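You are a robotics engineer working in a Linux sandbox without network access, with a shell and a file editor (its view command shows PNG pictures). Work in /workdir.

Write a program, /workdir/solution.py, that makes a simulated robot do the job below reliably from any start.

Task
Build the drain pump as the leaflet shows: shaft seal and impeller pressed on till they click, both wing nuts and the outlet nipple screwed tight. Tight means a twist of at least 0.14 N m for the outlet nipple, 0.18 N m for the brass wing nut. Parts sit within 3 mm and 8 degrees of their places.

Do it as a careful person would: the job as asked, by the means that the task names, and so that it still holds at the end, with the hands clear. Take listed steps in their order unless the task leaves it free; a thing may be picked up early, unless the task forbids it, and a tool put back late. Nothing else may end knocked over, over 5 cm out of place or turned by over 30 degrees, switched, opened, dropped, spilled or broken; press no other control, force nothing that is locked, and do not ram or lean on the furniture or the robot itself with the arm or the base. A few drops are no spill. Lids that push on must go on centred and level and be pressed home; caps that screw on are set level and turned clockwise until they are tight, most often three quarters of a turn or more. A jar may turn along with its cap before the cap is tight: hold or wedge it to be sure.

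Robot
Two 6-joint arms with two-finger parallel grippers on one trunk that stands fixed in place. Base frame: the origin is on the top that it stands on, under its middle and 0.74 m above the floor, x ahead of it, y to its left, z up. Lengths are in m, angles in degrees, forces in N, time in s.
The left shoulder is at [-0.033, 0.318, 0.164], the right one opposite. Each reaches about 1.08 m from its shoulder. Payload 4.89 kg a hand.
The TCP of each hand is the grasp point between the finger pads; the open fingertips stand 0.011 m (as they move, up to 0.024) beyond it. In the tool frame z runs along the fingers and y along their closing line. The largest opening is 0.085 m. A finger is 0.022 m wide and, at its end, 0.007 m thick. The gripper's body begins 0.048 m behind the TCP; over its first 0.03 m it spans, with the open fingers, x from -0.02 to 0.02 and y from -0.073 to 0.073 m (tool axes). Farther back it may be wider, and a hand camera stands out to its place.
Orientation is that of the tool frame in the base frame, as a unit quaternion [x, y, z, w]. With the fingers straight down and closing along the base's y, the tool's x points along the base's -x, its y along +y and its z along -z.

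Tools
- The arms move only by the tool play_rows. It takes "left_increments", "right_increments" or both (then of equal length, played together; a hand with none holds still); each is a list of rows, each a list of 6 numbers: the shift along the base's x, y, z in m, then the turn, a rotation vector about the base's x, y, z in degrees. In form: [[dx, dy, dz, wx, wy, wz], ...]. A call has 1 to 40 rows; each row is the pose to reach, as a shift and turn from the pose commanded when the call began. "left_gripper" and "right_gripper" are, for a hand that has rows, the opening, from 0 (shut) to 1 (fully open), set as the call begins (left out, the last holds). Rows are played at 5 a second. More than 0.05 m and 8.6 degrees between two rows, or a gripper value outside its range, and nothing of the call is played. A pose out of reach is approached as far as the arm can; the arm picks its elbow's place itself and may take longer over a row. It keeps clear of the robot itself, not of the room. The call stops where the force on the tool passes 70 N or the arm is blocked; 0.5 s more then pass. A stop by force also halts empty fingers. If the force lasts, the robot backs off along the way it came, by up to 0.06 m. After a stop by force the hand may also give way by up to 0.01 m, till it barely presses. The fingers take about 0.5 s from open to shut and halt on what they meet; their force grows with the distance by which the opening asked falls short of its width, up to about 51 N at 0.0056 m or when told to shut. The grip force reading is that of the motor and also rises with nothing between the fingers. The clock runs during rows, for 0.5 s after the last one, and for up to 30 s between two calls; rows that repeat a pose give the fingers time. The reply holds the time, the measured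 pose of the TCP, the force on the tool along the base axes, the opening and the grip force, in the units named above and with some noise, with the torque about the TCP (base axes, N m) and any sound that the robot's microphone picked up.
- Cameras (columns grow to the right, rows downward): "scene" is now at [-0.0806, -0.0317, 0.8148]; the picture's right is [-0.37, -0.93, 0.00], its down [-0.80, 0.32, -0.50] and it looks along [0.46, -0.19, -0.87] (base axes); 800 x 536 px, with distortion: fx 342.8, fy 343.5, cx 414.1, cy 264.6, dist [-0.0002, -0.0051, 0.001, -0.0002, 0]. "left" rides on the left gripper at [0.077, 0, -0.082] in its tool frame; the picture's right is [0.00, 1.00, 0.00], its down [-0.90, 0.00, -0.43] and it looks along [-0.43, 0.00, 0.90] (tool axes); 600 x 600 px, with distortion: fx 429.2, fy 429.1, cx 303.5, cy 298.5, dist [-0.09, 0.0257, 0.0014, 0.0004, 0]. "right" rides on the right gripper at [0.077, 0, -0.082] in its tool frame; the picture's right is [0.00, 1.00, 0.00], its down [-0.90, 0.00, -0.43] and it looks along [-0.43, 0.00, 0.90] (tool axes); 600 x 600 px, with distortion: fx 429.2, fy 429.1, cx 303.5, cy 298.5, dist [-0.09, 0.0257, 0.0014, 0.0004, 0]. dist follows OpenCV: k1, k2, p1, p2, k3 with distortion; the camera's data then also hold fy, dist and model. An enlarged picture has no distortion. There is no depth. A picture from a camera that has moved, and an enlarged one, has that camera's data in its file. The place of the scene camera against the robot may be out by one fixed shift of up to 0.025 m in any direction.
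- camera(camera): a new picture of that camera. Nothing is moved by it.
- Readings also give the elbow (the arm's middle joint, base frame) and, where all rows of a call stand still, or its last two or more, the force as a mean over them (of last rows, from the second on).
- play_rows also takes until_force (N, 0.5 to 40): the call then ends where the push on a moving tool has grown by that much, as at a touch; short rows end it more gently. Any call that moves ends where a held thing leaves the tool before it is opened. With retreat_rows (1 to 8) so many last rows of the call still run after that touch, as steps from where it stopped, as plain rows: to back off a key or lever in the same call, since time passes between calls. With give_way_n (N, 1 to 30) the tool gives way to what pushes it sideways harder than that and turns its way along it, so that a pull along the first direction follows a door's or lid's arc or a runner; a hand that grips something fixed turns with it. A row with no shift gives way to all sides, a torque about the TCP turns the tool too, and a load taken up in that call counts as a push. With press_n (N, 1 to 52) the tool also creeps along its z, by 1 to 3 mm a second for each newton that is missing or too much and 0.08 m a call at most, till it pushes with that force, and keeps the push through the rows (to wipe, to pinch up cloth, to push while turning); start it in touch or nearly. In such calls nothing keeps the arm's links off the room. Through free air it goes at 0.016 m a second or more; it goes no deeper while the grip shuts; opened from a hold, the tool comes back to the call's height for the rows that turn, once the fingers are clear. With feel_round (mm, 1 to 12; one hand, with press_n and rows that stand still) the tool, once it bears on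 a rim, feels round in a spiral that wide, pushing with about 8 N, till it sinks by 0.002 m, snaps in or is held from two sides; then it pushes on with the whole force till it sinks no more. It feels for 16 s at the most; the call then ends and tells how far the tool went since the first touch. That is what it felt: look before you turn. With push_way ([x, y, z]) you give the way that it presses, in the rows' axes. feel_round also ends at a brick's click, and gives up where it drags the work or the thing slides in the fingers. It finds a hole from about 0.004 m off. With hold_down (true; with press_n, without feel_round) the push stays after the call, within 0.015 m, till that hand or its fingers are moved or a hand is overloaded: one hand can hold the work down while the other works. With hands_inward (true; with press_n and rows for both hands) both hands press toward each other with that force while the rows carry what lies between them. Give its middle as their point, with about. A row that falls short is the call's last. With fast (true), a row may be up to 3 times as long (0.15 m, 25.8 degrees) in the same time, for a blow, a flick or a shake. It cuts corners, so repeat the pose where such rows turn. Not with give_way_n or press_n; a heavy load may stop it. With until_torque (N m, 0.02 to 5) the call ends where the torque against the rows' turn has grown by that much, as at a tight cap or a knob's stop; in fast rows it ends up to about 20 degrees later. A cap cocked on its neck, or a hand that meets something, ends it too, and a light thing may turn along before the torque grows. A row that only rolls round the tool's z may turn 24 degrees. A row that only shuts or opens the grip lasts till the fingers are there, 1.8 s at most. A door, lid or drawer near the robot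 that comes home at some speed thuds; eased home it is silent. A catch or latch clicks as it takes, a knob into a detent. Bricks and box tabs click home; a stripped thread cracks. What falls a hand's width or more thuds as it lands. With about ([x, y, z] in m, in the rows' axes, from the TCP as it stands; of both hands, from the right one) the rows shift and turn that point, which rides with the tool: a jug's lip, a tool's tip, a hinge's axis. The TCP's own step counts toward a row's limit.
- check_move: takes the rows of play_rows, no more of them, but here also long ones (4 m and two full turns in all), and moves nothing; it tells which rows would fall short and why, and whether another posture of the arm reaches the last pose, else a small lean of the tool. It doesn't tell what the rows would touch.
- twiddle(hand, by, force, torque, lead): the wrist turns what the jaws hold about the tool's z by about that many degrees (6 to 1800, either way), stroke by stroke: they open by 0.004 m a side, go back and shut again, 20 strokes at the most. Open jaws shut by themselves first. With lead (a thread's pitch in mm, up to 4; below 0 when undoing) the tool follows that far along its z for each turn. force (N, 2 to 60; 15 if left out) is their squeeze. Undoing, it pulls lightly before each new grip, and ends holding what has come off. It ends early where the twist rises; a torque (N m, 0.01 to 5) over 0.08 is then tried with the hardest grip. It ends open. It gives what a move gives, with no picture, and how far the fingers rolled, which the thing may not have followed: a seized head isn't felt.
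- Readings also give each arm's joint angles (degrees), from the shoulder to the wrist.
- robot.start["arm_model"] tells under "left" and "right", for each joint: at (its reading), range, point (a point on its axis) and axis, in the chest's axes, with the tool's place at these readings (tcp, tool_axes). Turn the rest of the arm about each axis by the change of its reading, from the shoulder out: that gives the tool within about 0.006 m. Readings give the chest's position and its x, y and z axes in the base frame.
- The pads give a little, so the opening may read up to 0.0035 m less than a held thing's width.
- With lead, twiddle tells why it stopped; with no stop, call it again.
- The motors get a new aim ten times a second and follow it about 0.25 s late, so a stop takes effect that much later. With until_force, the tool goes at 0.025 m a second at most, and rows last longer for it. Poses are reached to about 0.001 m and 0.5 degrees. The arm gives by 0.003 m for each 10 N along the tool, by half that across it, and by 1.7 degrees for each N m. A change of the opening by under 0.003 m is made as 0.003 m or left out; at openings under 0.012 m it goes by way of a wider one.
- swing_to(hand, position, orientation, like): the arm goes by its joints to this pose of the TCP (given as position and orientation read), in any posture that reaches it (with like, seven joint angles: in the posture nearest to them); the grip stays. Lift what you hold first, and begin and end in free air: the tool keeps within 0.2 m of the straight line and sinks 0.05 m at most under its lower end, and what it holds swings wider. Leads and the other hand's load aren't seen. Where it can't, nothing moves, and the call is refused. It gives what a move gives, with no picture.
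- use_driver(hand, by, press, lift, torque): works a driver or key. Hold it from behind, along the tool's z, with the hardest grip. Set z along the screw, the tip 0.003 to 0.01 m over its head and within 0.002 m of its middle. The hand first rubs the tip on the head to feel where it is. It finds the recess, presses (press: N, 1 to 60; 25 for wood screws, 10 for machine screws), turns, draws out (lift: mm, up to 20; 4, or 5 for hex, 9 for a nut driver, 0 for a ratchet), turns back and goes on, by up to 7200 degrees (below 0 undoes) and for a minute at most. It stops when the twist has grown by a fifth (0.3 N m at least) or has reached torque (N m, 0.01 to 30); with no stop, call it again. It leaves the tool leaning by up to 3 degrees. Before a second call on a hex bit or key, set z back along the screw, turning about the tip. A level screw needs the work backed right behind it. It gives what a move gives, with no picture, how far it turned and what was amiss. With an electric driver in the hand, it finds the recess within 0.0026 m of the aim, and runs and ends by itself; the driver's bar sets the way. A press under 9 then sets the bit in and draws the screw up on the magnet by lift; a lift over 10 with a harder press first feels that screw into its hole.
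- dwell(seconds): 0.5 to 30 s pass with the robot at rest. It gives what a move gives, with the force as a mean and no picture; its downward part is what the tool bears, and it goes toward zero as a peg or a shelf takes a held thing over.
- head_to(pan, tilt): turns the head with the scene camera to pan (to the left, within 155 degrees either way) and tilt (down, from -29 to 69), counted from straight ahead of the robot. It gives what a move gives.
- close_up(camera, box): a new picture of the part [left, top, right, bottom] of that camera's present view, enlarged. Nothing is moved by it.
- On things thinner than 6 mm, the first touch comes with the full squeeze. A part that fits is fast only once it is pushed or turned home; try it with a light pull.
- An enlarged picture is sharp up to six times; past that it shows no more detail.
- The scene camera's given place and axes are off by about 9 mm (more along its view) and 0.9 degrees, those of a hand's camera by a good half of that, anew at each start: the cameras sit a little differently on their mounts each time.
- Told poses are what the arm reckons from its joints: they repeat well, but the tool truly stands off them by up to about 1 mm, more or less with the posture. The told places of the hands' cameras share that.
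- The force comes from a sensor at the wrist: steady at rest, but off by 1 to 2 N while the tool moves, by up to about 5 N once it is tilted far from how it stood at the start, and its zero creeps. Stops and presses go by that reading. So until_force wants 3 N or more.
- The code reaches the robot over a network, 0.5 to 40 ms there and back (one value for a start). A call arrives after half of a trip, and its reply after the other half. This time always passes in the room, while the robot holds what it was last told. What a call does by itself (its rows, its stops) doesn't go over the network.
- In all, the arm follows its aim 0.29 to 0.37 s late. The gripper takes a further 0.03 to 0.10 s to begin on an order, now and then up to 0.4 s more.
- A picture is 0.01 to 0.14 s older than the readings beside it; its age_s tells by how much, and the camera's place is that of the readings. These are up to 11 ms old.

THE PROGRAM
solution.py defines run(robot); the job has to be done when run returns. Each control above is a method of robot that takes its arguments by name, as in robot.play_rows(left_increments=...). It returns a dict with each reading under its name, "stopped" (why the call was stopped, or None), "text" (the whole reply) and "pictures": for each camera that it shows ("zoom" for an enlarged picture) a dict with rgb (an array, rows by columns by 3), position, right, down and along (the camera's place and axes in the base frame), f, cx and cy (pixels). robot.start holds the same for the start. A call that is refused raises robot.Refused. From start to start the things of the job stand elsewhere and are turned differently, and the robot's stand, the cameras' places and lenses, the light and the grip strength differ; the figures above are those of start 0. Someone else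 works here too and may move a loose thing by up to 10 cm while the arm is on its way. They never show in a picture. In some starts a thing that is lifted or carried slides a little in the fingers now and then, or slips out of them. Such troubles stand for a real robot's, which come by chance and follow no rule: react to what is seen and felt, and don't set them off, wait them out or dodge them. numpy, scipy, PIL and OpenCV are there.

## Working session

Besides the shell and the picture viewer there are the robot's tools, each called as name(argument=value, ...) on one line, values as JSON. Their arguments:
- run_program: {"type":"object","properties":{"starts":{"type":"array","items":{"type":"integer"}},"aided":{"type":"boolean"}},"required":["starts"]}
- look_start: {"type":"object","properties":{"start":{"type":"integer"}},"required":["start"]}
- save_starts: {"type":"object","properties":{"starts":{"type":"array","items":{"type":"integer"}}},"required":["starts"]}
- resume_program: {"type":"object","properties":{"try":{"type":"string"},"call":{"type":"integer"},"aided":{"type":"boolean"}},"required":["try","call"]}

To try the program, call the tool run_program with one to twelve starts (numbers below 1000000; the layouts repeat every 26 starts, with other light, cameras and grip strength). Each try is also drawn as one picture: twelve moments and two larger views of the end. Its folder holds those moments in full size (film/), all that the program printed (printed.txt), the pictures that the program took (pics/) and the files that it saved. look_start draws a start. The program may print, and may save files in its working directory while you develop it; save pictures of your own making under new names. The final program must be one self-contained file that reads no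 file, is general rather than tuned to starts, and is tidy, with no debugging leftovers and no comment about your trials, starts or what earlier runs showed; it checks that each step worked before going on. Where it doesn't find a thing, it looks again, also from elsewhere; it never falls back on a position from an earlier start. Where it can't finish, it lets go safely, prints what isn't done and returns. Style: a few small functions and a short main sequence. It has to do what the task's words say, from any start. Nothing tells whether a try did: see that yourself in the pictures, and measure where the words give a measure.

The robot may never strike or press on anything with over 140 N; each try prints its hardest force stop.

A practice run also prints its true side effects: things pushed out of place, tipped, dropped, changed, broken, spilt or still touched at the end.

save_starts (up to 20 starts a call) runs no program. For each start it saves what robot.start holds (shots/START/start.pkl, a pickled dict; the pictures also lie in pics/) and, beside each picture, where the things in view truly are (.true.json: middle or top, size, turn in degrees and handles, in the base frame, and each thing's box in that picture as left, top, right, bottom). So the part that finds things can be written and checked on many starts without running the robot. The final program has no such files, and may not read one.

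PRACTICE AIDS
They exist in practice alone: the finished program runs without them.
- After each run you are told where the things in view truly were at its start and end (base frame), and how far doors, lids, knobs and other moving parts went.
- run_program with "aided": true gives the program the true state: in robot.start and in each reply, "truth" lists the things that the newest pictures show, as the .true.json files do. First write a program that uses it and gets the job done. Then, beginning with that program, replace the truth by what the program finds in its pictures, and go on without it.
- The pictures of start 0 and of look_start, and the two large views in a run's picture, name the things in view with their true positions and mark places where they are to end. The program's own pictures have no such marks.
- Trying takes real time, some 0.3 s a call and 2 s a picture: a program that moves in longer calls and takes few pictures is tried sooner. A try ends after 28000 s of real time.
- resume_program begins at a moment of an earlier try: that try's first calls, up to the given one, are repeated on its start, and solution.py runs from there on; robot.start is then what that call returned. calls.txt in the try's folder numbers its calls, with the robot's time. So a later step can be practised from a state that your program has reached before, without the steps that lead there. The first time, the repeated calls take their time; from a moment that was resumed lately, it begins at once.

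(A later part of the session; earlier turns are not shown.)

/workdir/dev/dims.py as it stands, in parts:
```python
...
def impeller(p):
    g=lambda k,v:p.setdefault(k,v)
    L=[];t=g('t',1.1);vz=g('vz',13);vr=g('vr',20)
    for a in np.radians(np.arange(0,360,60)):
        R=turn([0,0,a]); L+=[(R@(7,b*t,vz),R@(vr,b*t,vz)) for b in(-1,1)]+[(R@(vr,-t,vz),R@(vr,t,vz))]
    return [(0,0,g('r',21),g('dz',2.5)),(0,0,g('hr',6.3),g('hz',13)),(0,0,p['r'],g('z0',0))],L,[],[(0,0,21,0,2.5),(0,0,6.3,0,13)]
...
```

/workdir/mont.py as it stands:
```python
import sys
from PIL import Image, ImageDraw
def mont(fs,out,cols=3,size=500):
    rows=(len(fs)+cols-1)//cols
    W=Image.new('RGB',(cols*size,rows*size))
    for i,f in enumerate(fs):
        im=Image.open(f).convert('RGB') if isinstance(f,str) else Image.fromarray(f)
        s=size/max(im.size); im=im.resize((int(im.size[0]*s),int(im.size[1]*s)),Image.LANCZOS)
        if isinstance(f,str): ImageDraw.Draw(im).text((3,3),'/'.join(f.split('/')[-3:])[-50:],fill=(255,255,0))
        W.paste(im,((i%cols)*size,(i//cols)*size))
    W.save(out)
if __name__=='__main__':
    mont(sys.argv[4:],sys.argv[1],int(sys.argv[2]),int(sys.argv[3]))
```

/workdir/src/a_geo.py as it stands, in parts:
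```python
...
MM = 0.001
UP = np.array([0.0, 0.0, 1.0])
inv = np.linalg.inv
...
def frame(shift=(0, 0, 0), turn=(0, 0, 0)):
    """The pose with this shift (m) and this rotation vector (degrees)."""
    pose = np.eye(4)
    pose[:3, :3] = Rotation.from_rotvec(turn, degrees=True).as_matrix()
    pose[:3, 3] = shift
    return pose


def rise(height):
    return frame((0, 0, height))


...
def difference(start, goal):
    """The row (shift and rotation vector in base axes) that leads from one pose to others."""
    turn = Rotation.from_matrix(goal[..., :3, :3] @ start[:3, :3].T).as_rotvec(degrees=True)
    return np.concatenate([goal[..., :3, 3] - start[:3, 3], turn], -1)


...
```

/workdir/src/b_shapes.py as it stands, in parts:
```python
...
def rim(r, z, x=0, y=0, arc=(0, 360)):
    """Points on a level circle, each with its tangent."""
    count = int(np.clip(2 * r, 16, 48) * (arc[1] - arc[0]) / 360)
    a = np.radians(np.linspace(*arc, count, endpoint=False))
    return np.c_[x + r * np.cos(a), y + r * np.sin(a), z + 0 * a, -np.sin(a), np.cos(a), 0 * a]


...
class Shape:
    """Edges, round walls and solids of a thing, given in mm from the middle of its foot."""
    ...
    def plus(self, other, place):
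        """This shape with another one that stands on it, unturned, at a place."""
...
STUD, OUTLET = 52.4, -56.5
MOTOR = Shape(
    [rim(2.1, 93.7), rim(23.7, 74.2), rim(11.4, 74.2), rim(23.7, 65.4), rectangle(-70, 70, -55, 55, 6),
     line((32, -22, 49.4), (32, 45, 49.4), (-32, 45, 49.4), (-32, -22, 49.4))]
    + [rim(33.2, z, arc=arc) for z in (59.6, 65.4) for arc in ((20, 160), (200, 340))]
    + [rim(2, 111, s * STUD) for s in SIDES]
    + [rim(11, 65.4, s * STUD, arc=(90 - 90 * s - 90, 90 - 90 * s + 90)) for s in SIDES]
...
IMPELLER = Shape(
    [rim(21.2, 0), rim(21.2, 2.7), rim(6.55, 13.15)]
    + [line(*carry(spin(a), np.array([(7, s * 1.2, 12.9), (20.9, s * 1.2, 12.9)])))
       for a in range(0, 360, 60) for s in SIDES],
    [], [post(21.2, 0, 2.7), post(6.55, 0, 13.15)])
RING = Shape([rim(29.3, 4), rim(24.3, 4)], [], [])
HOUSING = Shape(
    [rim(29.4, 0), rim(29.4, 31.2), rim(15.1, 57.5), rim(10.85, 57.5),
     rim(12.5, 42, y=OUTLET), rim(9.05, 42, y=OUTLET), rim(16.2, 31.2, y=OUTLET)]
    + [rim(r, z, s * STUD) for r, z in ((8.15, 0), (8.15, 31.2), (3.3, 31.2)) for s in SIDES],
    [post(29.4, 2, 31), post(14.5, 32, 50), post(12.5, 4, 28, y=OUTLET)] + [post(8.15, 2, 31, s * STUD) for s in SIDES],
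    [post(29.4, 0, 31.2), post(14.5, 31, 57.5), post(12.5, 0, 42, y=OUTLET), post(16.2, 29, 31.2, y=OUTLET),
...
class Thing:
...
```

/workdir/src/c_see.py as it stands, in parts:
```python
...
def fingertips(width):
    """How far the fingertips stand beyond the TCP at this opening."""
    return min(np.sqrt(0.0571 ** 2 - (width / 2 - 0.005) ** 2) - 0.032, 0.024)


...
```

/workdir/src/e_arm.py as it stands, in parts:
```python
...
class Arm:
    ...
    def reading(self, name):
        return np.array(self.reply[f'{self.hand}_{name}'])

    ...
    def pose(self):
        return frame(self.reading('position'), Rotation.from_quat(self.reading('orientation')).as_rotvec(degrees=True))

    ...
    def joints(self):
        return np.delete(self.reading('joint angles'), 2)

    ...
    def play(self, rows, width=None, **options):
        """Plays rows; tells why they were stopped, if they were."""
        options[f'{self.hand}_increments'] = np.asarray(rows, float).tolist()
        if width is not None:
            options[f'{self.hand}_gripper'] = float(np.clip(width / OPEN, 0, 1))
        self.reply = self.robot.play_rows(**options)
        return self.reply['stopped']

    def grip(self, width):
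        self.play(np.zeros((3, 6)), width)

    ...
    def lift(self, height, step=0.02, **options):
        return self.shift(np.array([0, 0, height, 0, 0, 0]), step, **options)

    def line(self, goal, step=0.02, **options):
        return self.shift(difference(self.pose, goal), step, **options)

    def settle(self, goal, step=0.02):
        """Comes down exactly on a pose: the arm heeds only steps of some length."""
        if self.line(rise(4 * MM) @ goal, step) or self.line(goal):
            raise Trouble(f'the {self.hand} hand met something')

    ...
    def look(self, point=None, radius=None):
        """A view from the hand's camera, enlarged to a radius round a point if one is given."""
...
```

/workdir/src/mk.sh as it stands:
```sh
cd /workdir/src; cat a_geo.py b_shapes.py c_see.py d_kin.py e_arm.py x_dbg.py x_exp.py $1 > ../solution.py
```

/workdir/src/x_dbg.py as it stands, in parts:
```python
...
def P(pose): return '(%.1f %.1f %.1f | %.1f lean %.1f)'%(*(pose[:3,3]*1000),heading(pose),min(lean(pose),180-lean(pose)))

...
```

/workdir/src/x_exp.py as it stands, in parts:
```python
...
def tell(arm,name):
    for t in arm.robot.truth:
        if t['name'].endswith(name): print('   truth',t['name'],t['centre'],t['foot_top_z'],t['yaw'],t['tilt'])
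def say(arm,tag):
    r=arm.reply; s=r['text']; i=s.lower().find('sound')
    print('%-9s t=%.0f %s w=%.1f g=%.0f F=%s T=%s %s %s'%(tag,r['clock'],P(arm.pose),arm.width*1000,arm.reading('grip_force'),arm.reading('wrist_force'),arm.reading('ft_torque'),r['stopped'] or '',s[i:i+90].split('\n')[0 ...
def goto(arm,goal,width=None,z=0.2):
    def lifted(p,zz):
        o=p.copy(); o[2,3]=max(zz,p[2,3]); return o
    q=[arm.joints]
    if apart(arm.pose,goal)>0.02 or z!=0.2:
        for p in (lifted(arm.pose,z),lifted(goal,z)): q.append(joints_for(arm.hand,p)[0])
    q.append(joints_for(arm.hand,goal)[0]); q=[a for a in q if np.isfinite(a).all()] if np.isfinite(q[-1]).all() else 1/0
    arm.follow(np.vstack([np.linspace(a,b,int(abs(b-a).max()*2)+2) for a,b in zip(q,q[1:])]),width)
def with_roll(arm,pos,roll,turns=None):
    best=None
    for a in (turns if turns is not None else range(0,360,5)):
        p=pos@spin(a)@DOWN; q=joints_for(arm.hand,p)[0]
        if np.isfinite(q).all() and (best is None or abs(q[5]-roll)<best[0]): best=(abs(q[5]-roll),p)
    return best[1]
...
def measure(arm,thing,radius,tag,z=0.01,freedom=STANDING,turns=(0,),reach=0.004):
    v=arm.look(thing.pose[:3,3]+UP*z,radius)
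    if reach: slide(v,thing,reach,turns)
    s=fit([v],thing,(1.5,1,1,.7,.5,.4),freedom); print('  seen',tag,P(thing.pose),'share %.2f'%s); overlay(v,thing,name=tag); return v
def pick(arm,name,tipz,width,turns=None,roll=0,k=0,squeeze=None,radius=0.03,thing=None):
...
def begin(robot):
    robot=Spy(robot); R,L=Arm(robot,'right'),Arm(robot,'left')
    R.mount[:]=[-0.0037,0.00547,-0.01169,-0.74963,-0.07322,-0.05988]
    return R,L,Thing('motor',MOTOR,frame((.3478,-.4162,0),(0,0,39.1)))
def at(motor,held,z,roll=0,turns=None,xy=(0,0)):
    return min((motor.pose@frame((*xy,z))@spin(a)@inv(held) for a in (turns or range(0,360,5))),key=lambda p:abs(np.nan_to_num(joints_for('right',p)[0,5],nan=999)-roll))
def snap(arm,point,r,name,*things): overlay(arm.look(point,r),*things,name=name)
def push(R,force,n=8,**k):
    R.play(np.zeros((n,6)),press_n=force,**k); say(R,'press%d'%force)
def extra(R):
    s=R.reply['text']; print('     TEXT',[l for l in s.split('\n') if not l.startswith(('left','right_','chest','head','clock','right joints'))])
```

View /workdir/v/a.png

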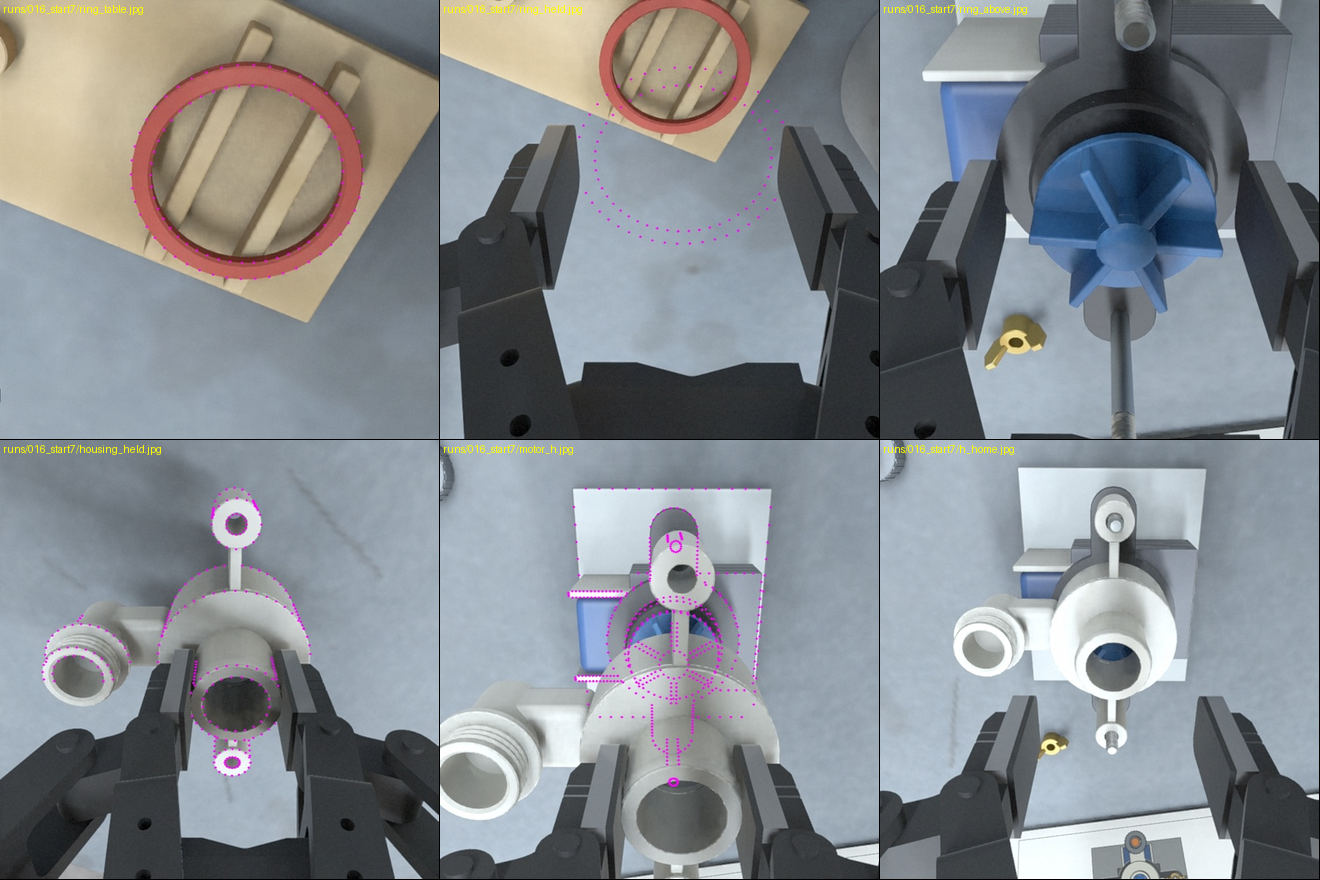

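```bash
cd /workdir/src && sed -n 76,86p ../runs/016_start7/calls.txt | tr '\n' ';'; cat > y.py <<'E'
def run(robot):
    R,L,motor=begin(robot)
    ring=Thing('ring',RING,frame((.1008,-.0714,.019)))
    g=with_roll(R,ring.pose@rise(0.0004+fingertips(0.056)),0)
    goto(R,rise(0.06)@g,0.075)
    for w in (0.055,0.053,0.050):
        R.line(rise(0.015)@g); R.settle(g,0.005)
        R.grip(w); say(R,'grip'); R.lift(0.01,0.003); say(R,'lift'); 
        t=Thing('ring',RING,rise(0.01)@ring.pose); snap(R,t.pose[:3,3],0.045,'r%d'%(w*1000),t); tell(R,'ring')
        R.lift(-0.01,0.003); R.grip(0.075); R.lift(0.04); measure(R,ring,0.045,'again'); g=with_roll(R,ring.pose@rise(0.0004+fingertips(0.056)),R.joints[5])
E
sh mk.sh y.py
```

```text
76 130.5 s close_up;77 132.1 s play_rows;78 133.5 s play_rows;79 134.6 s play_rows;80 136.0 s play_rows;81 138.2 s play_rows;82 138.3 s close_up;83 143.6 s play_rows;84 143.6 s close_up;85 146.6 s play_rows;86 147.6 s play_rows;
```

resume_program(try="015_start7", call=73, aided=true)

```text
start 7: the program ran to its end; ended at 169 s after 31 calls; force stops 0; side effects: none; picture: runs/017_start7/film.png
truly, at the start (base frame, m): drain pump motor middle [0.347, -0.416, 0.056], turned 39.0 degrees; sealing ring middle [0.101, -0.072, 0.022], turned -54.0 degrees; pump housing middle [0.517, -0.526, 0.029], turned -18.0 degrees; check ball middle [0.221, -0.182, 0.008], turned 40.0 degrees; shaft seal middle [0.182, 0.022, 0.006], turned -175.0 degrees; impeller middle [0.324, -0.279, 0.007], turned 58.0 degrees; brass wing nut middle [0.473, -0.371, 0.009], turned 158.0 degrees; brass wing nut middle [0.405, -0.65, 0.009], turned 130.0 degrees; outlet nipple middle [0.373, -0.572, 0.02], turned -144.0 degrees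; leaflet middle [0.478, -0.132, 0.133], turned -41.0 degrees
truly, at the end (base frame, m): drain pump motor middle [0.347, -0.416, 0.056], turned 39.0 degrees; sealing ring middle [0.1, -0.071, 0.022], turned -55.0 degrees; pump housing middle [0.517, -0.526, 0.029], turned -18.0 degrees; impeller middle [0.347, -0.416, 0.091], turned 4.0 degrees; brass wing nut middle [0.473, -0.371, 0.009], turned 158.0 degrees; small parts board middle [0.118, -0.096, 0.01], turned -54.0 degrees; leaflet middle [0.478, -0.132, 0.133], turned -41.0 degrees
grip      t=136 (100.1 -71.0 40.0 | -119.8 lean 0.5) w=56.0 g=0 F=[ 0.2 -0.3  0. ] T=[0.05 0.02 0.01]  
lift      t=138 (100.2 -71.1 49.8 | -119.8 lean 0.5) w=55.7 g=0 F=[ 0.2  0.  -0.8] T=[-0.01  0.03 -0.01]  
   truth sealing ring [0.101, -0.071, 0.022] [0.019, 0.024] -55.0 0
  seen again (99.5 -70.0 19.0 | 0.0 lean 0.0) share 0.94
grip      t=148 (98.9 -69.9 40.3 | -119.8 lean 0.3) w=54.4 g=1 F=[ 0.4  0.  -0.1] T=[0.   0.04 0.01]  
lift      t=150 (99.3 -69.7 50.1 | -119.8 lean 0.4) w=53.8 g=0 F=[ 0.8  0.  -1.1] T=[0.   0.12 0.01]  
   truth sealing ring [0.099, -0.07, 0.022] [0.019, 0.024] -55.0 0
  seen again (99.2 -69.9 19.0 | 0.0 lean 0.0) share 0.94
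grip      t=162 (99.3 -70.2 39.9 | -120.3 lean 0.2) w=50.9 g=1 F=[0.7 0.2 0. ] T=[-0.04  0.09  0.01]  
lift      t=164 (99.4 -69.8 49.7 | -120.3 lean 0.2) w=50.6 g=0 F=[ 0.2  0.1 -0.6] T=[-0.04  0.03 -0.03]  
   truth sealing ring [0.1, -0.071, 0.022] [0.019, 0.024] -55.0 0
  seen again (99.4 -70.2 19.0 | 0.0 lean 0.0) share 0.95
```

```bash
cd /workdir; python3 mont.py v/a.png 3 480 runs/017_start7/r{55,53,50}.jpg
```

```text
(no output)
```

View /workdir/v/a.png

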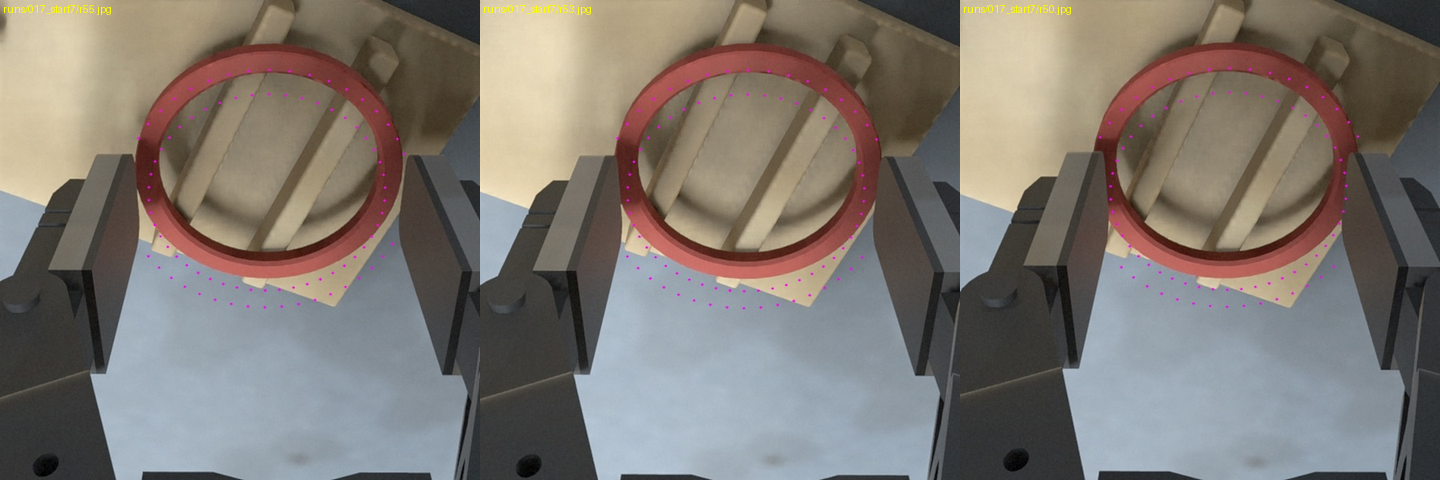

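```bash
cd /workdir/src && cat > y.py <<'E'
def run(robot):
    R,L,motor=begin(robot)
    ring=Thing('ring',RING,frame((.1008,-.0714,.019),(0,0,-54)))
    g=with_roll(R,ring.pose@rise(-0.005+fingertips(0.056)),0,(90,270))
    goto(R,rise(0.06)@g,0.075)
    for w in (0.056,0.052,0.046):
        R.line(rise(0.015)@g); R.settle(g,0.005)
        R.grip(w); say(R,'grip'); snap(R,ring.pose[:3,3],0.045,'g%d'%(w*1000),ring); R.lift(0.01,0.003); say(R,'lift'); 
        t=Thing('ring',RING,rise(0.01)@ring.pose); snap(R,t.pose[:3,3],0.045,'r%d'%(w*1000),t); tell(R,'ring')
        R.lift(-0.01,0.003); R.grip(0.075); R.lift(0.04); measure(R,ring,0.045,'again'); g=with_roll(R,ring.pose@rise(-0.005+fingertips(0.056)),R.joints[5],(90,270))
E
sh mk.sh y.py
```

```text
(no output)
```

resume_program(try="015_start7", call=73, aided=true)

```text
start 7: the program ran to its end; ended at 168 s after 34 calls; force stops 0; side effects: none; picture: runs/018_start7/film.png
truly, at the start (base frame, m): drain pump motor middle [0.347, -0.416, 0.056], turned 39.0 degrees; sealing ring middle [0.101, -0.072, 0.022], turned -54.0 degrees; pump housing middle [0.517, -0.526, 0.029], turned -18.0 degrees; check ball middle [0.221, -0.182, 0.008], turned 40.0 degrees; shaft seal middle [0.182, 0.022, 0.006], turned -175.0 degrees; impeller middle [0.324, -0.279, 0.007], turned 58.0 degrees; brass wing nut middle [0.473, -0.371, 0.009], turned 158.0 degrees; brass wing nut middle [0.405, -0.65, 0.009], turned 130.0 degrees; outlet nipple middle [0.373, -0.572, 0.02], turned -144.0 degrees; leaflet middle [0.478, -0.132, 0.133], turned -41.0 degrees
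truly, at the end (base frame, m): drain pump motor middle [0.347, -0.416, 0.056], turned 39.0 degrees; sealing ring middle [0.106, -0.078, 0.022], turned -54.0 degrees; pump housing middle [0.517, -0.526, 0.029], turned -18.0 degrees; check ball middle [0.221, -0.182, 0.008], turned 40.0 degrees; impeller middle [0.347, -0.416, 0.091], turned 4.0 degrees; brass wing nut middle [0.473, -0.371, 0.009], turned 158.0 degrees; small parts board middle [0.119, -0.096, 0.01], turned -54.0 degrees; leaflet middle [0.478, -0.132, 0.133], turned -41.0 degrees
grip      t=136 (100.2 -71.0 33.8 | -143.7 lean 0.5) w=57.0 g=0 F=[ 0.4 -0.7  0.1] T=[0.09 0.05 0.01]  
lift      t=138 (100.2 -71.3 43.8 | -143.7 lean 0.5) w=57.0 g=0 F=[ 0.3 -0.1 -0.8] T=[ 0.    0.04 -0.02]  
   truth sealing ring [0.101, -0.072, 0.032] [0.029, 0.034] -54.0 0
  seen again (100.6 -71.3 19.0 | -54.0 lean 0.0) share 0.94
grip      t=148 (101.0 -71.2 34.4 | -143.6 lean 0.1) w=53.1 g=1 F=[0.3 0.1 0.2] T=[-0.01  0.03  0.01]  
lift      t=149 (101.0 -71.4 44.7 | -143.6 lean 0.1) w=52.5 g=0 F=[ 0.3  0.4 -0.2] T=[-0.08  0.06 -0.02]  
   truth sealing ring [0.101, -0.072, 0.022] [0.019, 0.024] -54.0 0
  seen again (100.9 -71.4 19.0 | -54.0 lean 0.0) share 0.85
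grip      t=161 (100.8 -71.2 34.8 | -144.3 lean 0.3) w=46.4 g=1 F=[0.5 0.  0.1] T=[-0.01  0.06  0.01]  
lift      t=162 (100.7 -71.1 44.5 | -144.3 lean 0.3) w=46.1 g=1 F=[-0.5  0.6  0.6] T=[-0.03  0.06 -0.03]  
   truth sealing ring [0.103, -0.076, 0.022] [0.017, 0.028] -54.0 6
  seen again (101.1 -75.4 19.0 | -54.0 lean 0.0) share 0.33
```

```bash
cd /workdir; python3 mont.py v/a.png 3 440 runs/018_start7/{g,r}{56,52,46}.jpg
```

```text
(no output)
```

View /workdir/v/a.png

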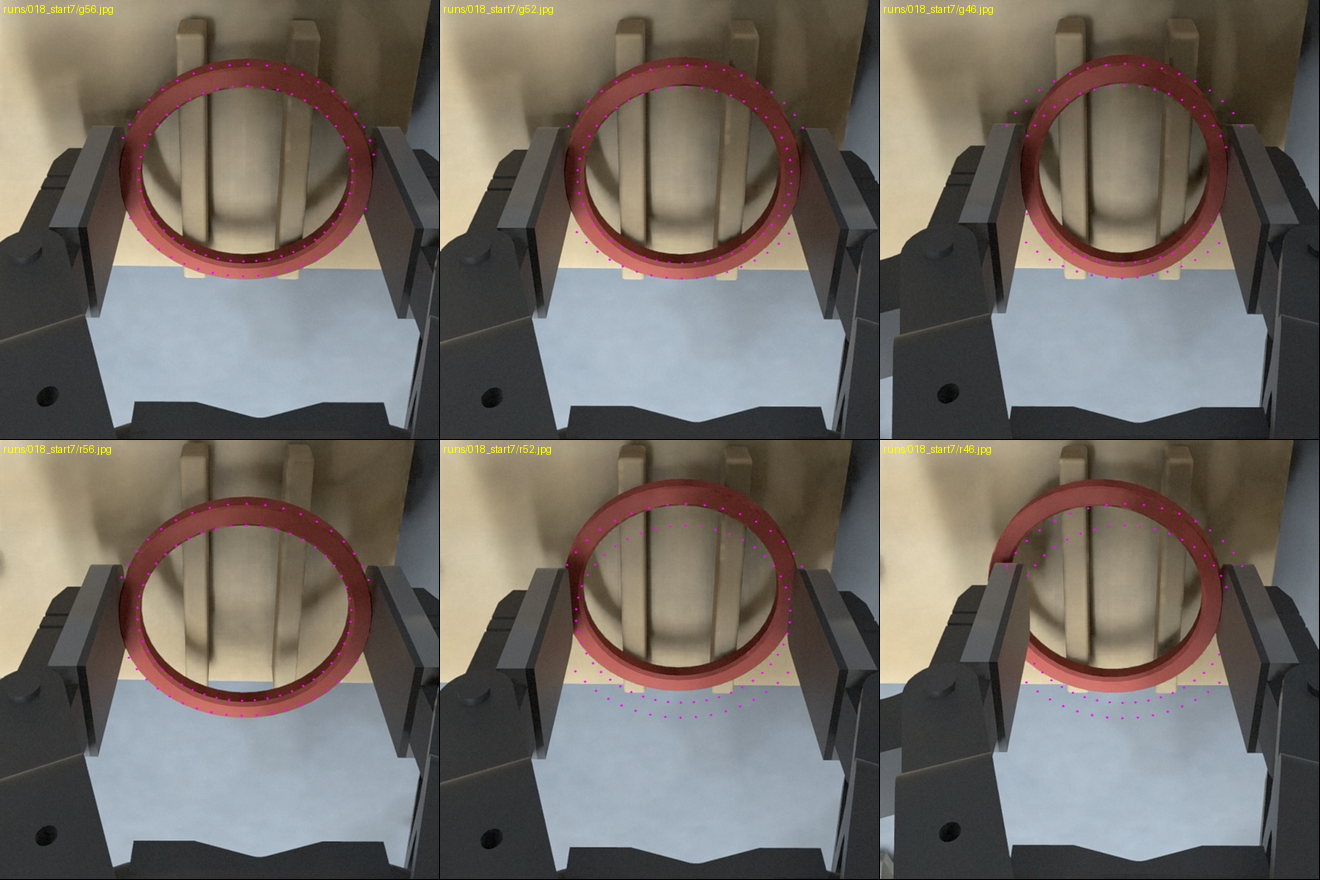

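```bash
cd /workdir/src
cat > y.py <<'E'
def fake(R,name,x,y,z,yaw): R.robot.truth=[dict(name=name,centre=[x,y,0],foot_top_z=[z],yaw=yaw,tilt=0)]
RING=Shape([rim(29.3,4),rim(29.3,1),rim(24.3,4),rim(24.3,1)],[],[])
def run(robot):
    R,L,motor=begin(robot)
    ring=Thing('ring',RING,frame((.1008,-.0714,.019),(0,0,-54)))
    g=with_roll(R,ring.pose@rise(0.0004+0.024),0)@frame((0,0.0255,0))
    goto(R,rise(0.06)@g,0.022)
    R.line(rise(0.015)@g); R.settle(g,0.005)
    R.grip(0.0); say(R,'grip'); held=inv(R.pose)@ring.pose; snap(R,ring.pose[:3,3],0.045,'g',ring); R.lift(0.05,0.01); say(R,'lift')
    ring.pose=R.pose@held
    measure(R,ring,0.045,'held',z=0,freedom=(.003,.003,.002,3,3,0),reach=0.002); tell(R,'ring'); held=inv(R.pose)@ring.pose; print(P(held))
    motor.shape=MOTOR.plus(IMPELLER,(0,0,.083))
    goto(R,at(motor,held,0.13)); measure(R,motor,0.08,'motor_ring',z=0.07,reach=0)
    R.settle(at(motor,held,0.0975),0.005); say(R,'above'); ring.pose=R.pose@held;  snap(R,motor.pose[:3,3]+UP*0.09,0.05,'above',ring); tell(R,'ring')
    R.grip(0.02); extra(R); R.lift(0.04,0.01); ring.pose=motor.pose@rise(0.0654); snap(R,motor.pose[:3,3]+UP*0.07,0.05,'home',ring); tell(R,'ring')
    fake(R,'housing',.517,-.526,0,-18)
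    h,held=pick(R,'housing',0.036,0.029,radius=0.085,turns=(90,270,0,180))
    goto(R,at(motor,held,0.15,turns=(0,))); measure(R,motor,0.1,'motor_h',z=0.07,reach=0)
    R.settle(at(motor,held,0.114,turns=(0,)),0.005); say(R,'above')
    R.lift(-0.05,0.003,until_force=10); say(R,'z%.1f'%((R.pose@held)[2,3]*1000))
    push(R,10); extra(R)
    R.grip(0.05); R.lift(0.06,0.01); snap(R,motor.pose[:3,3]+UP*0.1,0.09,'h_home'); tell(R,'housing'); tell(R,'ring'); R.lift(0.003)
E
sh mk.sh y.py
```

```text
(no output)
```

resume_program(try="015_start7", call=73, aided=true)

```text
start 7: the program ran to its end; ended at 180 s after 36 calls; force stops 0; side effects: none; picture: runs/019_start7/film.png
truly, at the start (base frame, m): drain pump motor middle [0.347, -0.416, 0.056], turned 39.0 degrees; sealing ring middle [0.101, -0.072, 0.022], turned -54.0 degrees; pump housing middle [0.517, -0.526, 0.029], turned -18.0 degrees; check ball middle [0.221, -0.182, 0.008], turned 40.0 degrees; shaft seal middle [0.182, 0.022, 0.006], turned -175.0 degrees; impeller middle [0.324, -0.279, 0.007], turned 58.0 degrees; brass wing nut middle [0.473, -0.371, 0.009], turned 158.0 degrees; brass wing nut middle [0.405, -0.65, 0.009], turned 130.0 degrees; outlet nipple middle [0.373, -0.572, 0.02], turned -144.0 degrees; leaflet middle [0.478, -0.132, 0.133], turned -41.0 degrees
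truly, at the end (base frame, m): drain pump motor middle [0.347, -0.416, 0.056], turned 39.0 degrees; sealing ring middle [0.348, -0.416, 0.069], turned -137.0 degrees; pump housing middle [0.361, -0.433, 0.1], turned 39.0 degrees; check ball middle [0.221, -0.182, 0.008], turned 40.0 degrees; impeller middle [0.347, -0.416, 0.091], turned 4.0 degrees; brass wing nut middle [0.473, -0.371, 0.009], turned 158.0 degrees; brass wing nut middle [0.405, -0.65, 0.009], turned 130.0 degrees; outlet nipple middle [0.373, -0.572, 0.02], turned -144.0 degrees; leaflet middle [0.478, -0.132, 0.133], turned -41.0 degrees; small parts board middle [0.118, -0.096, 0.01], turned -54.0 degrees
grip      t=137 (78.5 -58.9 44.1 | -119.2 lean 0.2) w=6.7 g=40 F=[0.3 0.  0.2] T=[0.01 0.04 0.01]  
lift      t=139 (78.5 -59.0 94.3 | -119.2 lean 0.2) w=6.7 g=40 F=[ 0.5 -0.1 -0.9] T=[0.01 0.09 0.  ]  
  seen held (100.8 -72.1 69.8 | -54.0 lean 0.7) share 0.64
   truth sealing ring [0.101, -0.072, 0.072] [0.069, 0.075] -55.0 1
(0.6 -25.8 24.6 | -65.2 lean 0.6)
  seen motor_ring (348.1 -416.5 0.0 | 39.1 lean 0.0) share 0.74
above     t=148 (357.5 -393.1 122.2 | 158.7 lean 0.8) w=6.7 g=40 F=[ 0.2  0.  -0.2] T=[0.   0.03 0.02]  
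   truth sealing ring [0.348, -0.417, 0.099] [0.097, 0.102] -137.0 0
     TEXT []
   truth sealing ring [0.348, -0.416, 0.069] [0.066, 0.071] -137.0 0
  seen housing_table (524.3 -504.8 0.0 | -17.8 lean 0.0) share 0.88
down      t=158 (524.0 -504.4 59.9 | 162.3 lean 0.3) w=54.1 g=0 F=[ 0.4  0.1 -0.1] T=[-0.02  0.07  0.01]  
grip      t=160 (524.1 -504.5 60.2 | 162.3 lean 0.2) w=30.1 g=40 F=[ 0.  -0.1  0.2] T=[ 0.06  0.05 -0.01]  
lift      t=162 (524.0 -504.5 120.0 | 162.3 lean 0.2) w=30.1 g=40 F=[ 0.2  0.1 -1.5] T=[-0.01  0.03  0.  ]  
  expect (524.2 -504.8 59.8 | -17.8 lean 0.0)
  seen housing_held (524.6 -505.0 60.3 | -17.8 lean 0.2) share 0.85
   truth pump housing [0.517, -0.526, 0.089] [0.06, 0.118] -18.0 0
  seen motor_h (347.7 -416.7 0.0 | 39.2 lean 0.0) share 0.45
above     t=169 (347.0 -416.6 173.6 | -140.7 lean 0.3) w=30.1 g=40 F=[ 0.3 -0.1 -0.8] T=[0.02 0.05 0.  ]  
z71.5     t=173 (347.2 -416.7 131.2 | -140.7 lean 0.3) w=30.1 g=39 F=[ 0.1 -0.2  0.7] T=[ 0.02 -0.01  0.  ] stopped in row 17 (right hand): the force on the tool changed by as much as was asked; the commanded pose now lies on the row's line, as far along as the tool got 
press10   t=175 (347.3 -416.8 131.2 | -140.7 lean 0.3) w=30.1 g=40 F=[-1.9  0.5  8.5] T=[0.08 0.08 0.  ]  
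     TEXT []
   truth pump housing [0.361, -0.433, 0.1] [0.071, 0.129] 39.0 0
   truth sealing ring [0.348, -0.416, 0.069] [0.066, 0.071] -137.0 0
```

```bash
cd /workdir; head -12 runs/019_start7/printed.txt | cut -c1-150; tail -1 runs/019_start7/calls.txt; python3 mont.py v/a.png 4 380 runs/019_start7/{g,held,above,home}.jpg
```

```text
grip      t=137 (78.5 -58.9 44.1 | -119.2 lean 0.2) w=6.7 g=40 F=[0.3 0.  0.2] T=[0.01 0.04 0.01]  
lift      t=139 (78.5 -59.0 94.3 | -119.2 lean 0.2) w=6.7 g=40 F=[ 0.5 -0.1 -0.9] T=[0.01 0.09 0.  ]  
  seen held (100.8 -72.1 69.8 | -54.0 lean 0.7) share 0.64
   truth sealing ring [0.101, -0.072, 0.072] [0.069, 0.075] -55.0 1
(0.6 -25.8 24.6 | -65.2 lean 0.6)
  seen motor_ring (348.1 -416.5 0.0 | 39.1 lean 0.0) share 0.74
above     t=148 (357.5 -393.1 122.2 | 158.7 lean 0.8) w=6.7 g=40 F=[ 0.2  0.  -0.2] T=[0.   0.03 0.02]  
   truth sealing ring [0.348, -0.417, 0.099] [0.097, 0.102] -137.0 0
     TEXT []
   truth sealing ring [0.348, -0.416, 0.069] [0.066, 0.071] -137.0 0
  seen housing_table (524.3 -504.8 0.0 | -17.8 lean 0.0) share 0.88
down      t=158 (524.0 -504.4 59.9 | 162.3 lean 0.3) w=54.1 g=0 F=[ 0.4  0.1 -0.1] T=[-0.02  0.07  0.01]  
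109 180.1 s play_rows
```

View /workdir/v/a.png

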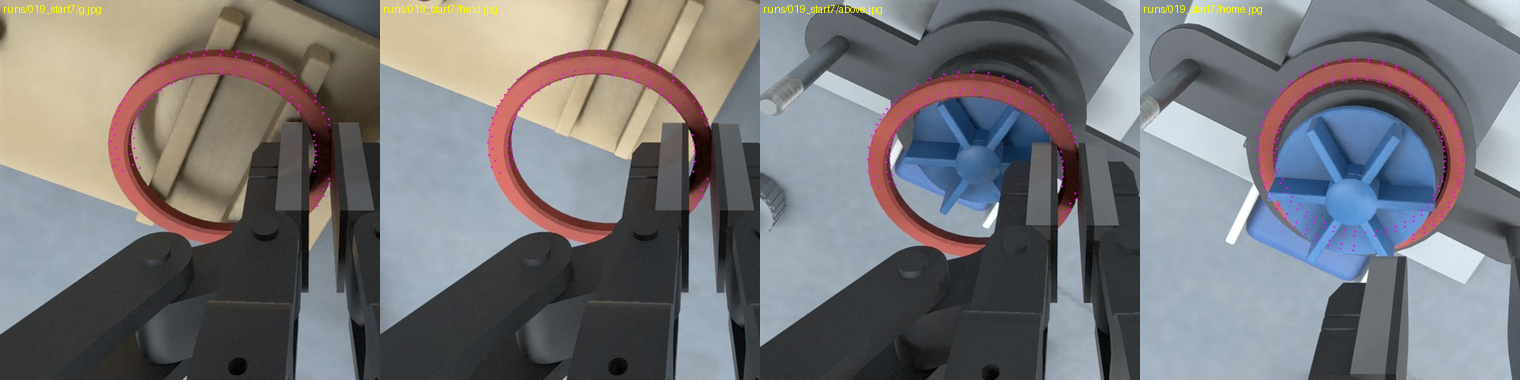

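```bash
cd /workdir/src
cat > y.py <<'E'
def fake(R,name,x,y,z,yaw): R.robot.truth=[dict(name=name,centre=[x,y,0],foot_top_z=[z],yaw=yaw,tilt=0)]
def roll(R,by,step=15,**k):
    n=int(abs(by)/step+.999); rows=np.zeros((n,6)); rows[:,5]=np.arange(1,n+1)/n*by
    return R.play(rows,**k)
def run(robot):
    R,L,motor=begin(robot)
    motor.shape=MOTOR.plus(HOUSING,(0,0,.0712))
    fake(R,'nut',.473,-.371,0,158)
    n,held=pick(R,'nut',0.002,0.0147,radius=0.03,turns=(0,180)); print(P(held))
    xy=(STUD*MM,0)
    goto(R,at(motor,held,0.14,roll=-150,xy=xy)); measure(R,motor,0.1,'motor_n',z=0.1,reach=0); print(R.joints)
    R.settle(at(motor,held,0.114,roll=-150,xy=xy),0.005); say(R,'above')
    z=lambda:'z%.1f'%((R.pose@held)[2,3]*1000)
    R.lift(-0.015,0.001,until_force=4); say(R,z())
    push(R,5,4); say(R,z())
    sg=1 if R.joints[5]<0 else -1
    for k in range(5):
        for j in range(3):
            s=roll(R,-90,press_n=5,until_torque=0.25); say(R,z()); print('      q6',R.joints[5]); 
            if s: break
        if s: break
        snap(R,motor.pose[:3,3]+UP*0.1,0.09,'n%d'%k); tell(R,'nut')
        R.grip(0.04); roll(R,360 if False else 180,22); roll(R,0.01); R.grip(0); say(R,'regrip')
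        if R.joints[5]>-100: R.grip(0.04); roll(R,180,22); R.grip(0)
    extra(R); R.grip(0.04); R.lift(0.04); snap(R,motor.pose[:3,3]+UP*0.1,0.09,'n_end'); tell(R,'nut'); tell(R,'motor'); R.lift(0.003)
E
sh mk.sh y.py
```

```text
(no output)
```

resume_program(try="019_start7", call=109, aided=true)

```text
start 7: the program crashed; ended at 215 s after 23 calls; force stops 0; side effects: none; picture: runs/020_start7/film.png
truly, at the start (base frame, m): drain pump motor middle [0.347, -0.416, 0.056], turned 39.0 degrees; sealing ring middle [0.101, -0.072, 0.022], turned -54.0 degrees; pump housing middle [0.517, -0.526, 0.029], turned -18.0 degrees; check ball middle [0.221, -0.182, 0.008], turned 40.0 degrees; shaft seal middle [0.182, 0.022, 0.006], turned -175.0 degrees; impeller middle [0.324, -0.279, 0.007], turned 58.0 degrees; brass wing nut middle [0.473, -0.371, 0.009], turned 158.0 degrees; brass wing nut middle [0.405, -0.65, 0.009], turned 130.0 degrees; outlet nipple middle [0.373, -0.572, 0.02], turned -144.0 degrees; leaflet middle [0.478, -0.132, 0.133], turned -41.0 degrees
truly, at the end (base frame, m): drain pump motor middle [0.35, -0.417, 0.056], turned 38.0 degrees; sealing ring middle [0.351, -0.416, 0.069], turned -138.0 degrees; pump housing middle [0.363, -0.434, 0.1], turned 39.0 degrees; check ball middle [0.221, -0.182, 0.008], turned 40.0 degrees; impeller middle [0.35, -0.417, 0.091], turned 3.0 degrees; brass wing nut middle [0.391, -0.385, 0.117], turned 43.0 degrees; brass wing nut middle [0.405, -0.65, 0.009], turned 130.0 degrees; outlet nipple middle [0.373, -0.572, 0.02], turned -144.0 degrees; leaflet middle [0.478, -0.132, 0.133], turned -41.0 degrees; small parts board middle [0.118, -0.096, 0.01], turned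 -54.0 degrees
 w=14.7 g=40 F=[ 0.3  0.6 -0.1] T=[-0.08  0.05  0.  ]  
lift      t=191 (473.0 -371.1 85.9 | 158.3 lean 0.5) w=14.7 g=40 F=[ 0.1  0.2 -0.9] T=[-0.02  0.01 -0.01]  
  expect (473.5 -371.1 60.2 | 158.3 lean 0.0)
  seen nut_held (473.9 -371.2 60.0 | 157.6 lean 0.5) share 0.79
   truth brass wing nut [0.473, -0.372, 0.069] [0.06, 0.078] 158.0 0
(-0.8 0.0 25.9 | 0.7 lean 0.1)
  seen motor_n (347.8 -417.0 0.0 | 39.1 lean 0.0) share 0.79
[ -17.6  -22.   134.5  112.4   89.9 -152.5]
above     t=201 (389.0 -384.2 140.0 | -50.3 lean 0.3) w=14.7 g=40 F=[0.2 0.2 0.1] T=[-0.04  0.02  0.  ]  
z108.6    t=204 (389.6 -383.9 134.5 | -50.3 lean 0.3) w=14.7 g=40 F=[0.1 0.2 0.2] T=[0.   0.06 0.  ] stopped in row 8 (right hand): the force on the tool changed by as much as was asked; the commanded pose now lies on the row's line, as far along as the tool got 
press5    t=205 (389.6 -383.9 134.5 | -50.3 lean 0.3) w=14.7 g=40 F=[-1.1  0.5  5.8] T=[-0.02  0.13  0.  ]  
z108.6    t=205 (389.6 -383.9 134.5 | -50.3 lean 0.3) w=14.7 g=40 F=[-1.1  0.5  5.8] T=[-0.02  0.13  0.  ]  
z108.5    t=207 (388.0 -384.1 134.4 | -140.0 lean 0.5) w=14.7 g=39 F=[-3.8  3.1  3.7] T=[-0.05  0.1   0.04]  
      q6 -58.1
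z108.0    t=209 (390.1 -383.5 133.9 | 130.1 lean 0.5) w=14.7 g=40 F=[0.2 4.8 2.7] T=[-0.02  0.09  0.03]  
      q6 32.3
z107.7    t=210 (391.9 -383.6 133.6 | 40.0 lean 0.3) w=14.7 g=40 F=[6.  5.1 3.6] T=[ 0.02 -0.17  0.03]  
      q6 122.7
   truth brass wing nut [0.391, -0.385, 0.117] [0.108, 0.126] 43.0 0
Traceback (most recent call last):
  File "solution.py", line 565, in run
    R.grip(0.04); roll(R,360 if False else 180,22); roll(R,0.01); R.grip(0); say(R,'regrip')
                                                    ~~~~^^^^^^^^
  File "solution.py", line 546, in roll
    return R.play(rows,**k)
           ~~~~~~^^^^^^^^^^
  File "solution.py", line 399, in play
    self.reply = self.robot.play_rows(**options)
                 ~~~~~~~~~~~~~~~~~~~~^^^^^^^^^^^
  File "solution.py", line 460, in f
    o=getattr(s.r,k)(**a); s.n+=1
Refused: the rows must be a list of 1 to 40 entries
```

```bash
cd /workdir/src && sed -n 110,126p ../runs/020_start7/calls.txt | tr '\n' ';'; cat > y.py <<'E'
def run(robot):
    R,L,motor=begin(robot)
    motor.shape=MOTOR.plus(HOUSING,(0,0,.0712)); motor.pose=frame((.3478,-.4170,0),(0,0,39.1))
    held=frame((-.0008,0,.0259),(180,0,0)); xy=(STUD*MM,0)
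    g=at(motor,held,0.114,roll=-90,xy=xy); goto(R,rise(0.01)@g); R.settle(g,0.005); say(R,'above')
    z=lambda:'z%.1f'%((R.pose@held)[2,3]*1000)
    R.lift(-0.015,0.001,until_force=4); say(R,z())
    aim=g.copy(); aim[2,3]=R.pose[2,3]
    def stroke(by,dz,step,wait,width,**k):
        nonlocal aim
        n=int(abs(by)/step+.999); axis=frame((*(motor.pose@frame((*xy,0)))[:2,3],0))
        ps=np.array([aim]*wait+[axis@frame((0,0,dz*f),(0,0,by*f))@inv(axis)@aim for f in np.arange(1,n+1)/n])
        rows=difference(aim,ps); rows[wait:,3:]=np.outer(np.arange(1,n+1)/n,(0,0,by))
        s=R.play(rows,width,**k); aim=ps[-1]; return s
    for k in range(16):
        s=stroke(-180,-0.0006-(0.0008 if k==0 else 0),7.9,4 if k else 0,0,until_torque=0.1); say(R,'k%d'%k)
        if s: break
        stroke(180,0.0008 if k==0 else 0,7.9,3,0.04)
        if k%3==0: R.look(); tell(R,'nut')
    extra(R); tell(R,'motor')
    R.play(np.zeros((3,6))); say(R,'still')
    for k in range(10):
        R.play([[0,0,0,0,0,-3]]*3); say(R,'+3')
        if abs(R.reading('ft_torque')[2])>0.35: break
    R.grip(0.04); R.lift(0.04); snap(R,motor.pose[:3,3]+UP*0.1,0.09,'n_end'); tell(R,'nut'); tell(R,'motor'); R.lift(0.003)
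E
sh mk.sh y.py
```

```text
110 183.4 s play_rows;111 183.4 s close_up;112 183.4 s close_up;113 185.0 s play_rows;114 186.4 s play_rows;115 187.5 s play_rows;116 188.9 s play_rows;117 191.2 s play_rows;118 191.2 s close_up;119 194.8 s play_rows;120 198.2 s play_rows;121 198.3 s close_up;122 200.2 s play_rows;123 201.3 s play_rows;124 203.5 s play_rows;125 204.9 s play_rows;126 206.8 s play_rows;
```

resume_program(try="020_start7", call=120, aided=true)

```text
start 7: the program ran to its end; ended at 406 s after 51 calls; force stops 0; side effects: none; picture: runs/021_start7/film.png
truly, at the start (base frame, m): drain pump motor middle [0.347, -0.416, 0.056], turned 39.0 degrees; sealing ring middle [0.101, -0.072, 0.022], turned -54.0 degrees; pump housing middle [0.517, -0.526, 0.029], turned -18.0 degrees; check ball middle [0.221, -0.182, 0.008], turned 40.0 degrees; shaft seal middle [0.182, 0.022, 0.006], turned -175.0 degrees; impeller middle [0.324, -0.279, 0.007], turned 58.0 degrees; brass wing nut middle [0.473, -0.371, 0.009], turned 158.0 degrees; brass wing nut middle [0.405, -0.65, 0.009], turned 130.0 degrees; outlet nipple middle [0.373, -0.572, 0.02], turned -144.0 degrees; leaflet middle [0.478, -0.132, 0.133], turned -41.0 degrees
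truly, at the end (base frame, m): drain pump motor middle [0.349, -0.418, 0.056], turned 41.0 degrees; sealing ring middle [0.35, -0.418, 0.069], turned -135.0 degrees; pump housing middle [0.364, -0.434, 0.101], turned 41.0 degrees; check ball middle [0.221, -0.182, 0.008], turned 40.0 degrees; impeller middle [0.349, -0.418, 0.091], turned 6.0 degrees; brass wing nut middle [0.389, -0.384, 0.111], turned 8.0 degrees; brass wing nut middle [0.405, -0.65, 0.009], turned 130.0 degrees; outlet nipple middle [0.373, -0.572, 0.02], turned -144.0 degrees; leaflet middle [0.478, -0.132, 0.133], turned -41.0 degrees; small parts board middle [0.118, -0.096, 0.01], turned -54.0 degrees
-0.03  0.15  0.03]  
k9        t=334 (389.6 -383.2 130.5 | 74.2 lean 0.2) w=14.1 g=40 F=[3.1 3.2 0.6] T=[ 0.12 -0.05  0.04]  
   truth brass wing nut [0.389, -0.384, 0.113] [0.104, 0.122] -84.0 0
   truth brass wing nut [0.405, -0.65, 0.009] [0.0, 0.018] 130.0 0
k10       t=348 (389.6 -383.0 129.9 | 74.2 lean 0.3) w=14.1 g=40 F=[3.2 4.  0.4] T=[-0.06  0.17  0.04]  
k11       t=361 (389.6 -383.3 129.2 | 74.5 lean 0.2) w=14.1 g=40 F=[2.7 3.8 0.4] T=[ 0.06 -0.06  0.03]  
k12       t=377 (389.4 -383.5 128.7 | 74.2 lean 0.3) w=13.4 g=40 F=[2.2 4.  0.3] T=[-0.06  0.01  0.04]  
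   truth brass wing nut [0.389, -0.385, 0.111] [0.102, 0.12] 97.0 0
   truth brass wing nut [0.405, -0.65, 0.009] [0.0, 0.018] 130.0 0
k13       t=388 (388.2 -384.4 128.3 | -164.3 lean 0.3) w=14.1 g=40 F=[0.4 0.6 0.1] T=[-0.09  0.11 -0.08] stopped in row 13 (right hand): the torque grew by the amount asked; the commanded pose is now the measured one 
     TEXT ['stopped in row 13 (right hand): the torque grew by the amount asked; the commanded pose is now the measured one']
   truth drain pump motor [0.35, -0.418, 0.056] [0.0, 0.111] 41.0 0
still     t=389 (388.2 -384.4 128.3 | -164.0 lean 0.3) w=14.1 g=40 F=[0.5 0.  0.1] T=[-0.05  0.07 -0.04]  
+3        t=391 (388.2 -384.3 128.3 | -167.1 lean 0.3) w=14.1 g=40 F=[0.2 0.5 0.1] T=[-0.04  0.04  0.04]  
+3        t=392 (388.2 -384.3 128.3 | -170.0 lean 0.3) w=14.1 g=40 F=[0.4 0.4 0. ] T=[-0.07  0.08  0.05]  
+3        t=393 (388.2 -384.2 128.3 | -173.1 lean 0.3) w=14.1 g=40 F=[0.1 0.3 0.7] T=[-0.04  0.05  0.06]  
+3        t=394 (388.2 -384.2 128.3 | -176.1 lean 0.3) w=14.1 g=40 F=[ 0.6 -0.1  0.2] T=[0.01 0.09 0.07]  
+3        t=396 (388.2 -384.1 128.3 | -179.1 lean 0.3) w=14.1 g=40 F=[0.4 0.4 0.3] T=[-0.02  0.07  0.06]  
+3        t=397 (388.2 -384.0 128.3 | 177.9 lean 0.3) w=14.1 g=40 F=[0.9 0.1 0.2] T=[-0.04  0.13  0.06]  
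+3        t=398 (388.2 -384.0 128.3 | 175.0 lean 0.3) w=14.1 g=40 F=[0.3 0.4 0.4] T=[-0.02  0.04  0.06]  
+3        t=399 (388.2 -383.9 128.3 | 172.2 lean 0.3) w=14.1 g=40 F=[ 0.2 -0.1  0.8] T=[0.03 0.04 0.08]  
+3        t=401 (388.0 -383.7 128.1 | 169.1 lean 0.3) w=14.1 g=39 F=[0.6 0.6 0.4] T=[-0.07  0.08  0.07]  
+3        t=402 (388.0 -383.7 128.1 | 166.0 lean 0.2) w=14.1 g=40 F=[2.7 3.8 0.4] T=[-0.07  0.09  0.1 ]  
   truth brass wing nut [0.389, -0.384, 0.111] [0.102, 0.12] 8.0 0
   truth brass wing nut [0.405, -0.65, 0.009] [0.0, 0.018] 130.0 0
   truth drain pump motor [0.349, -0.418, 0.056] [0.0, 0.111] 41.0 0
```

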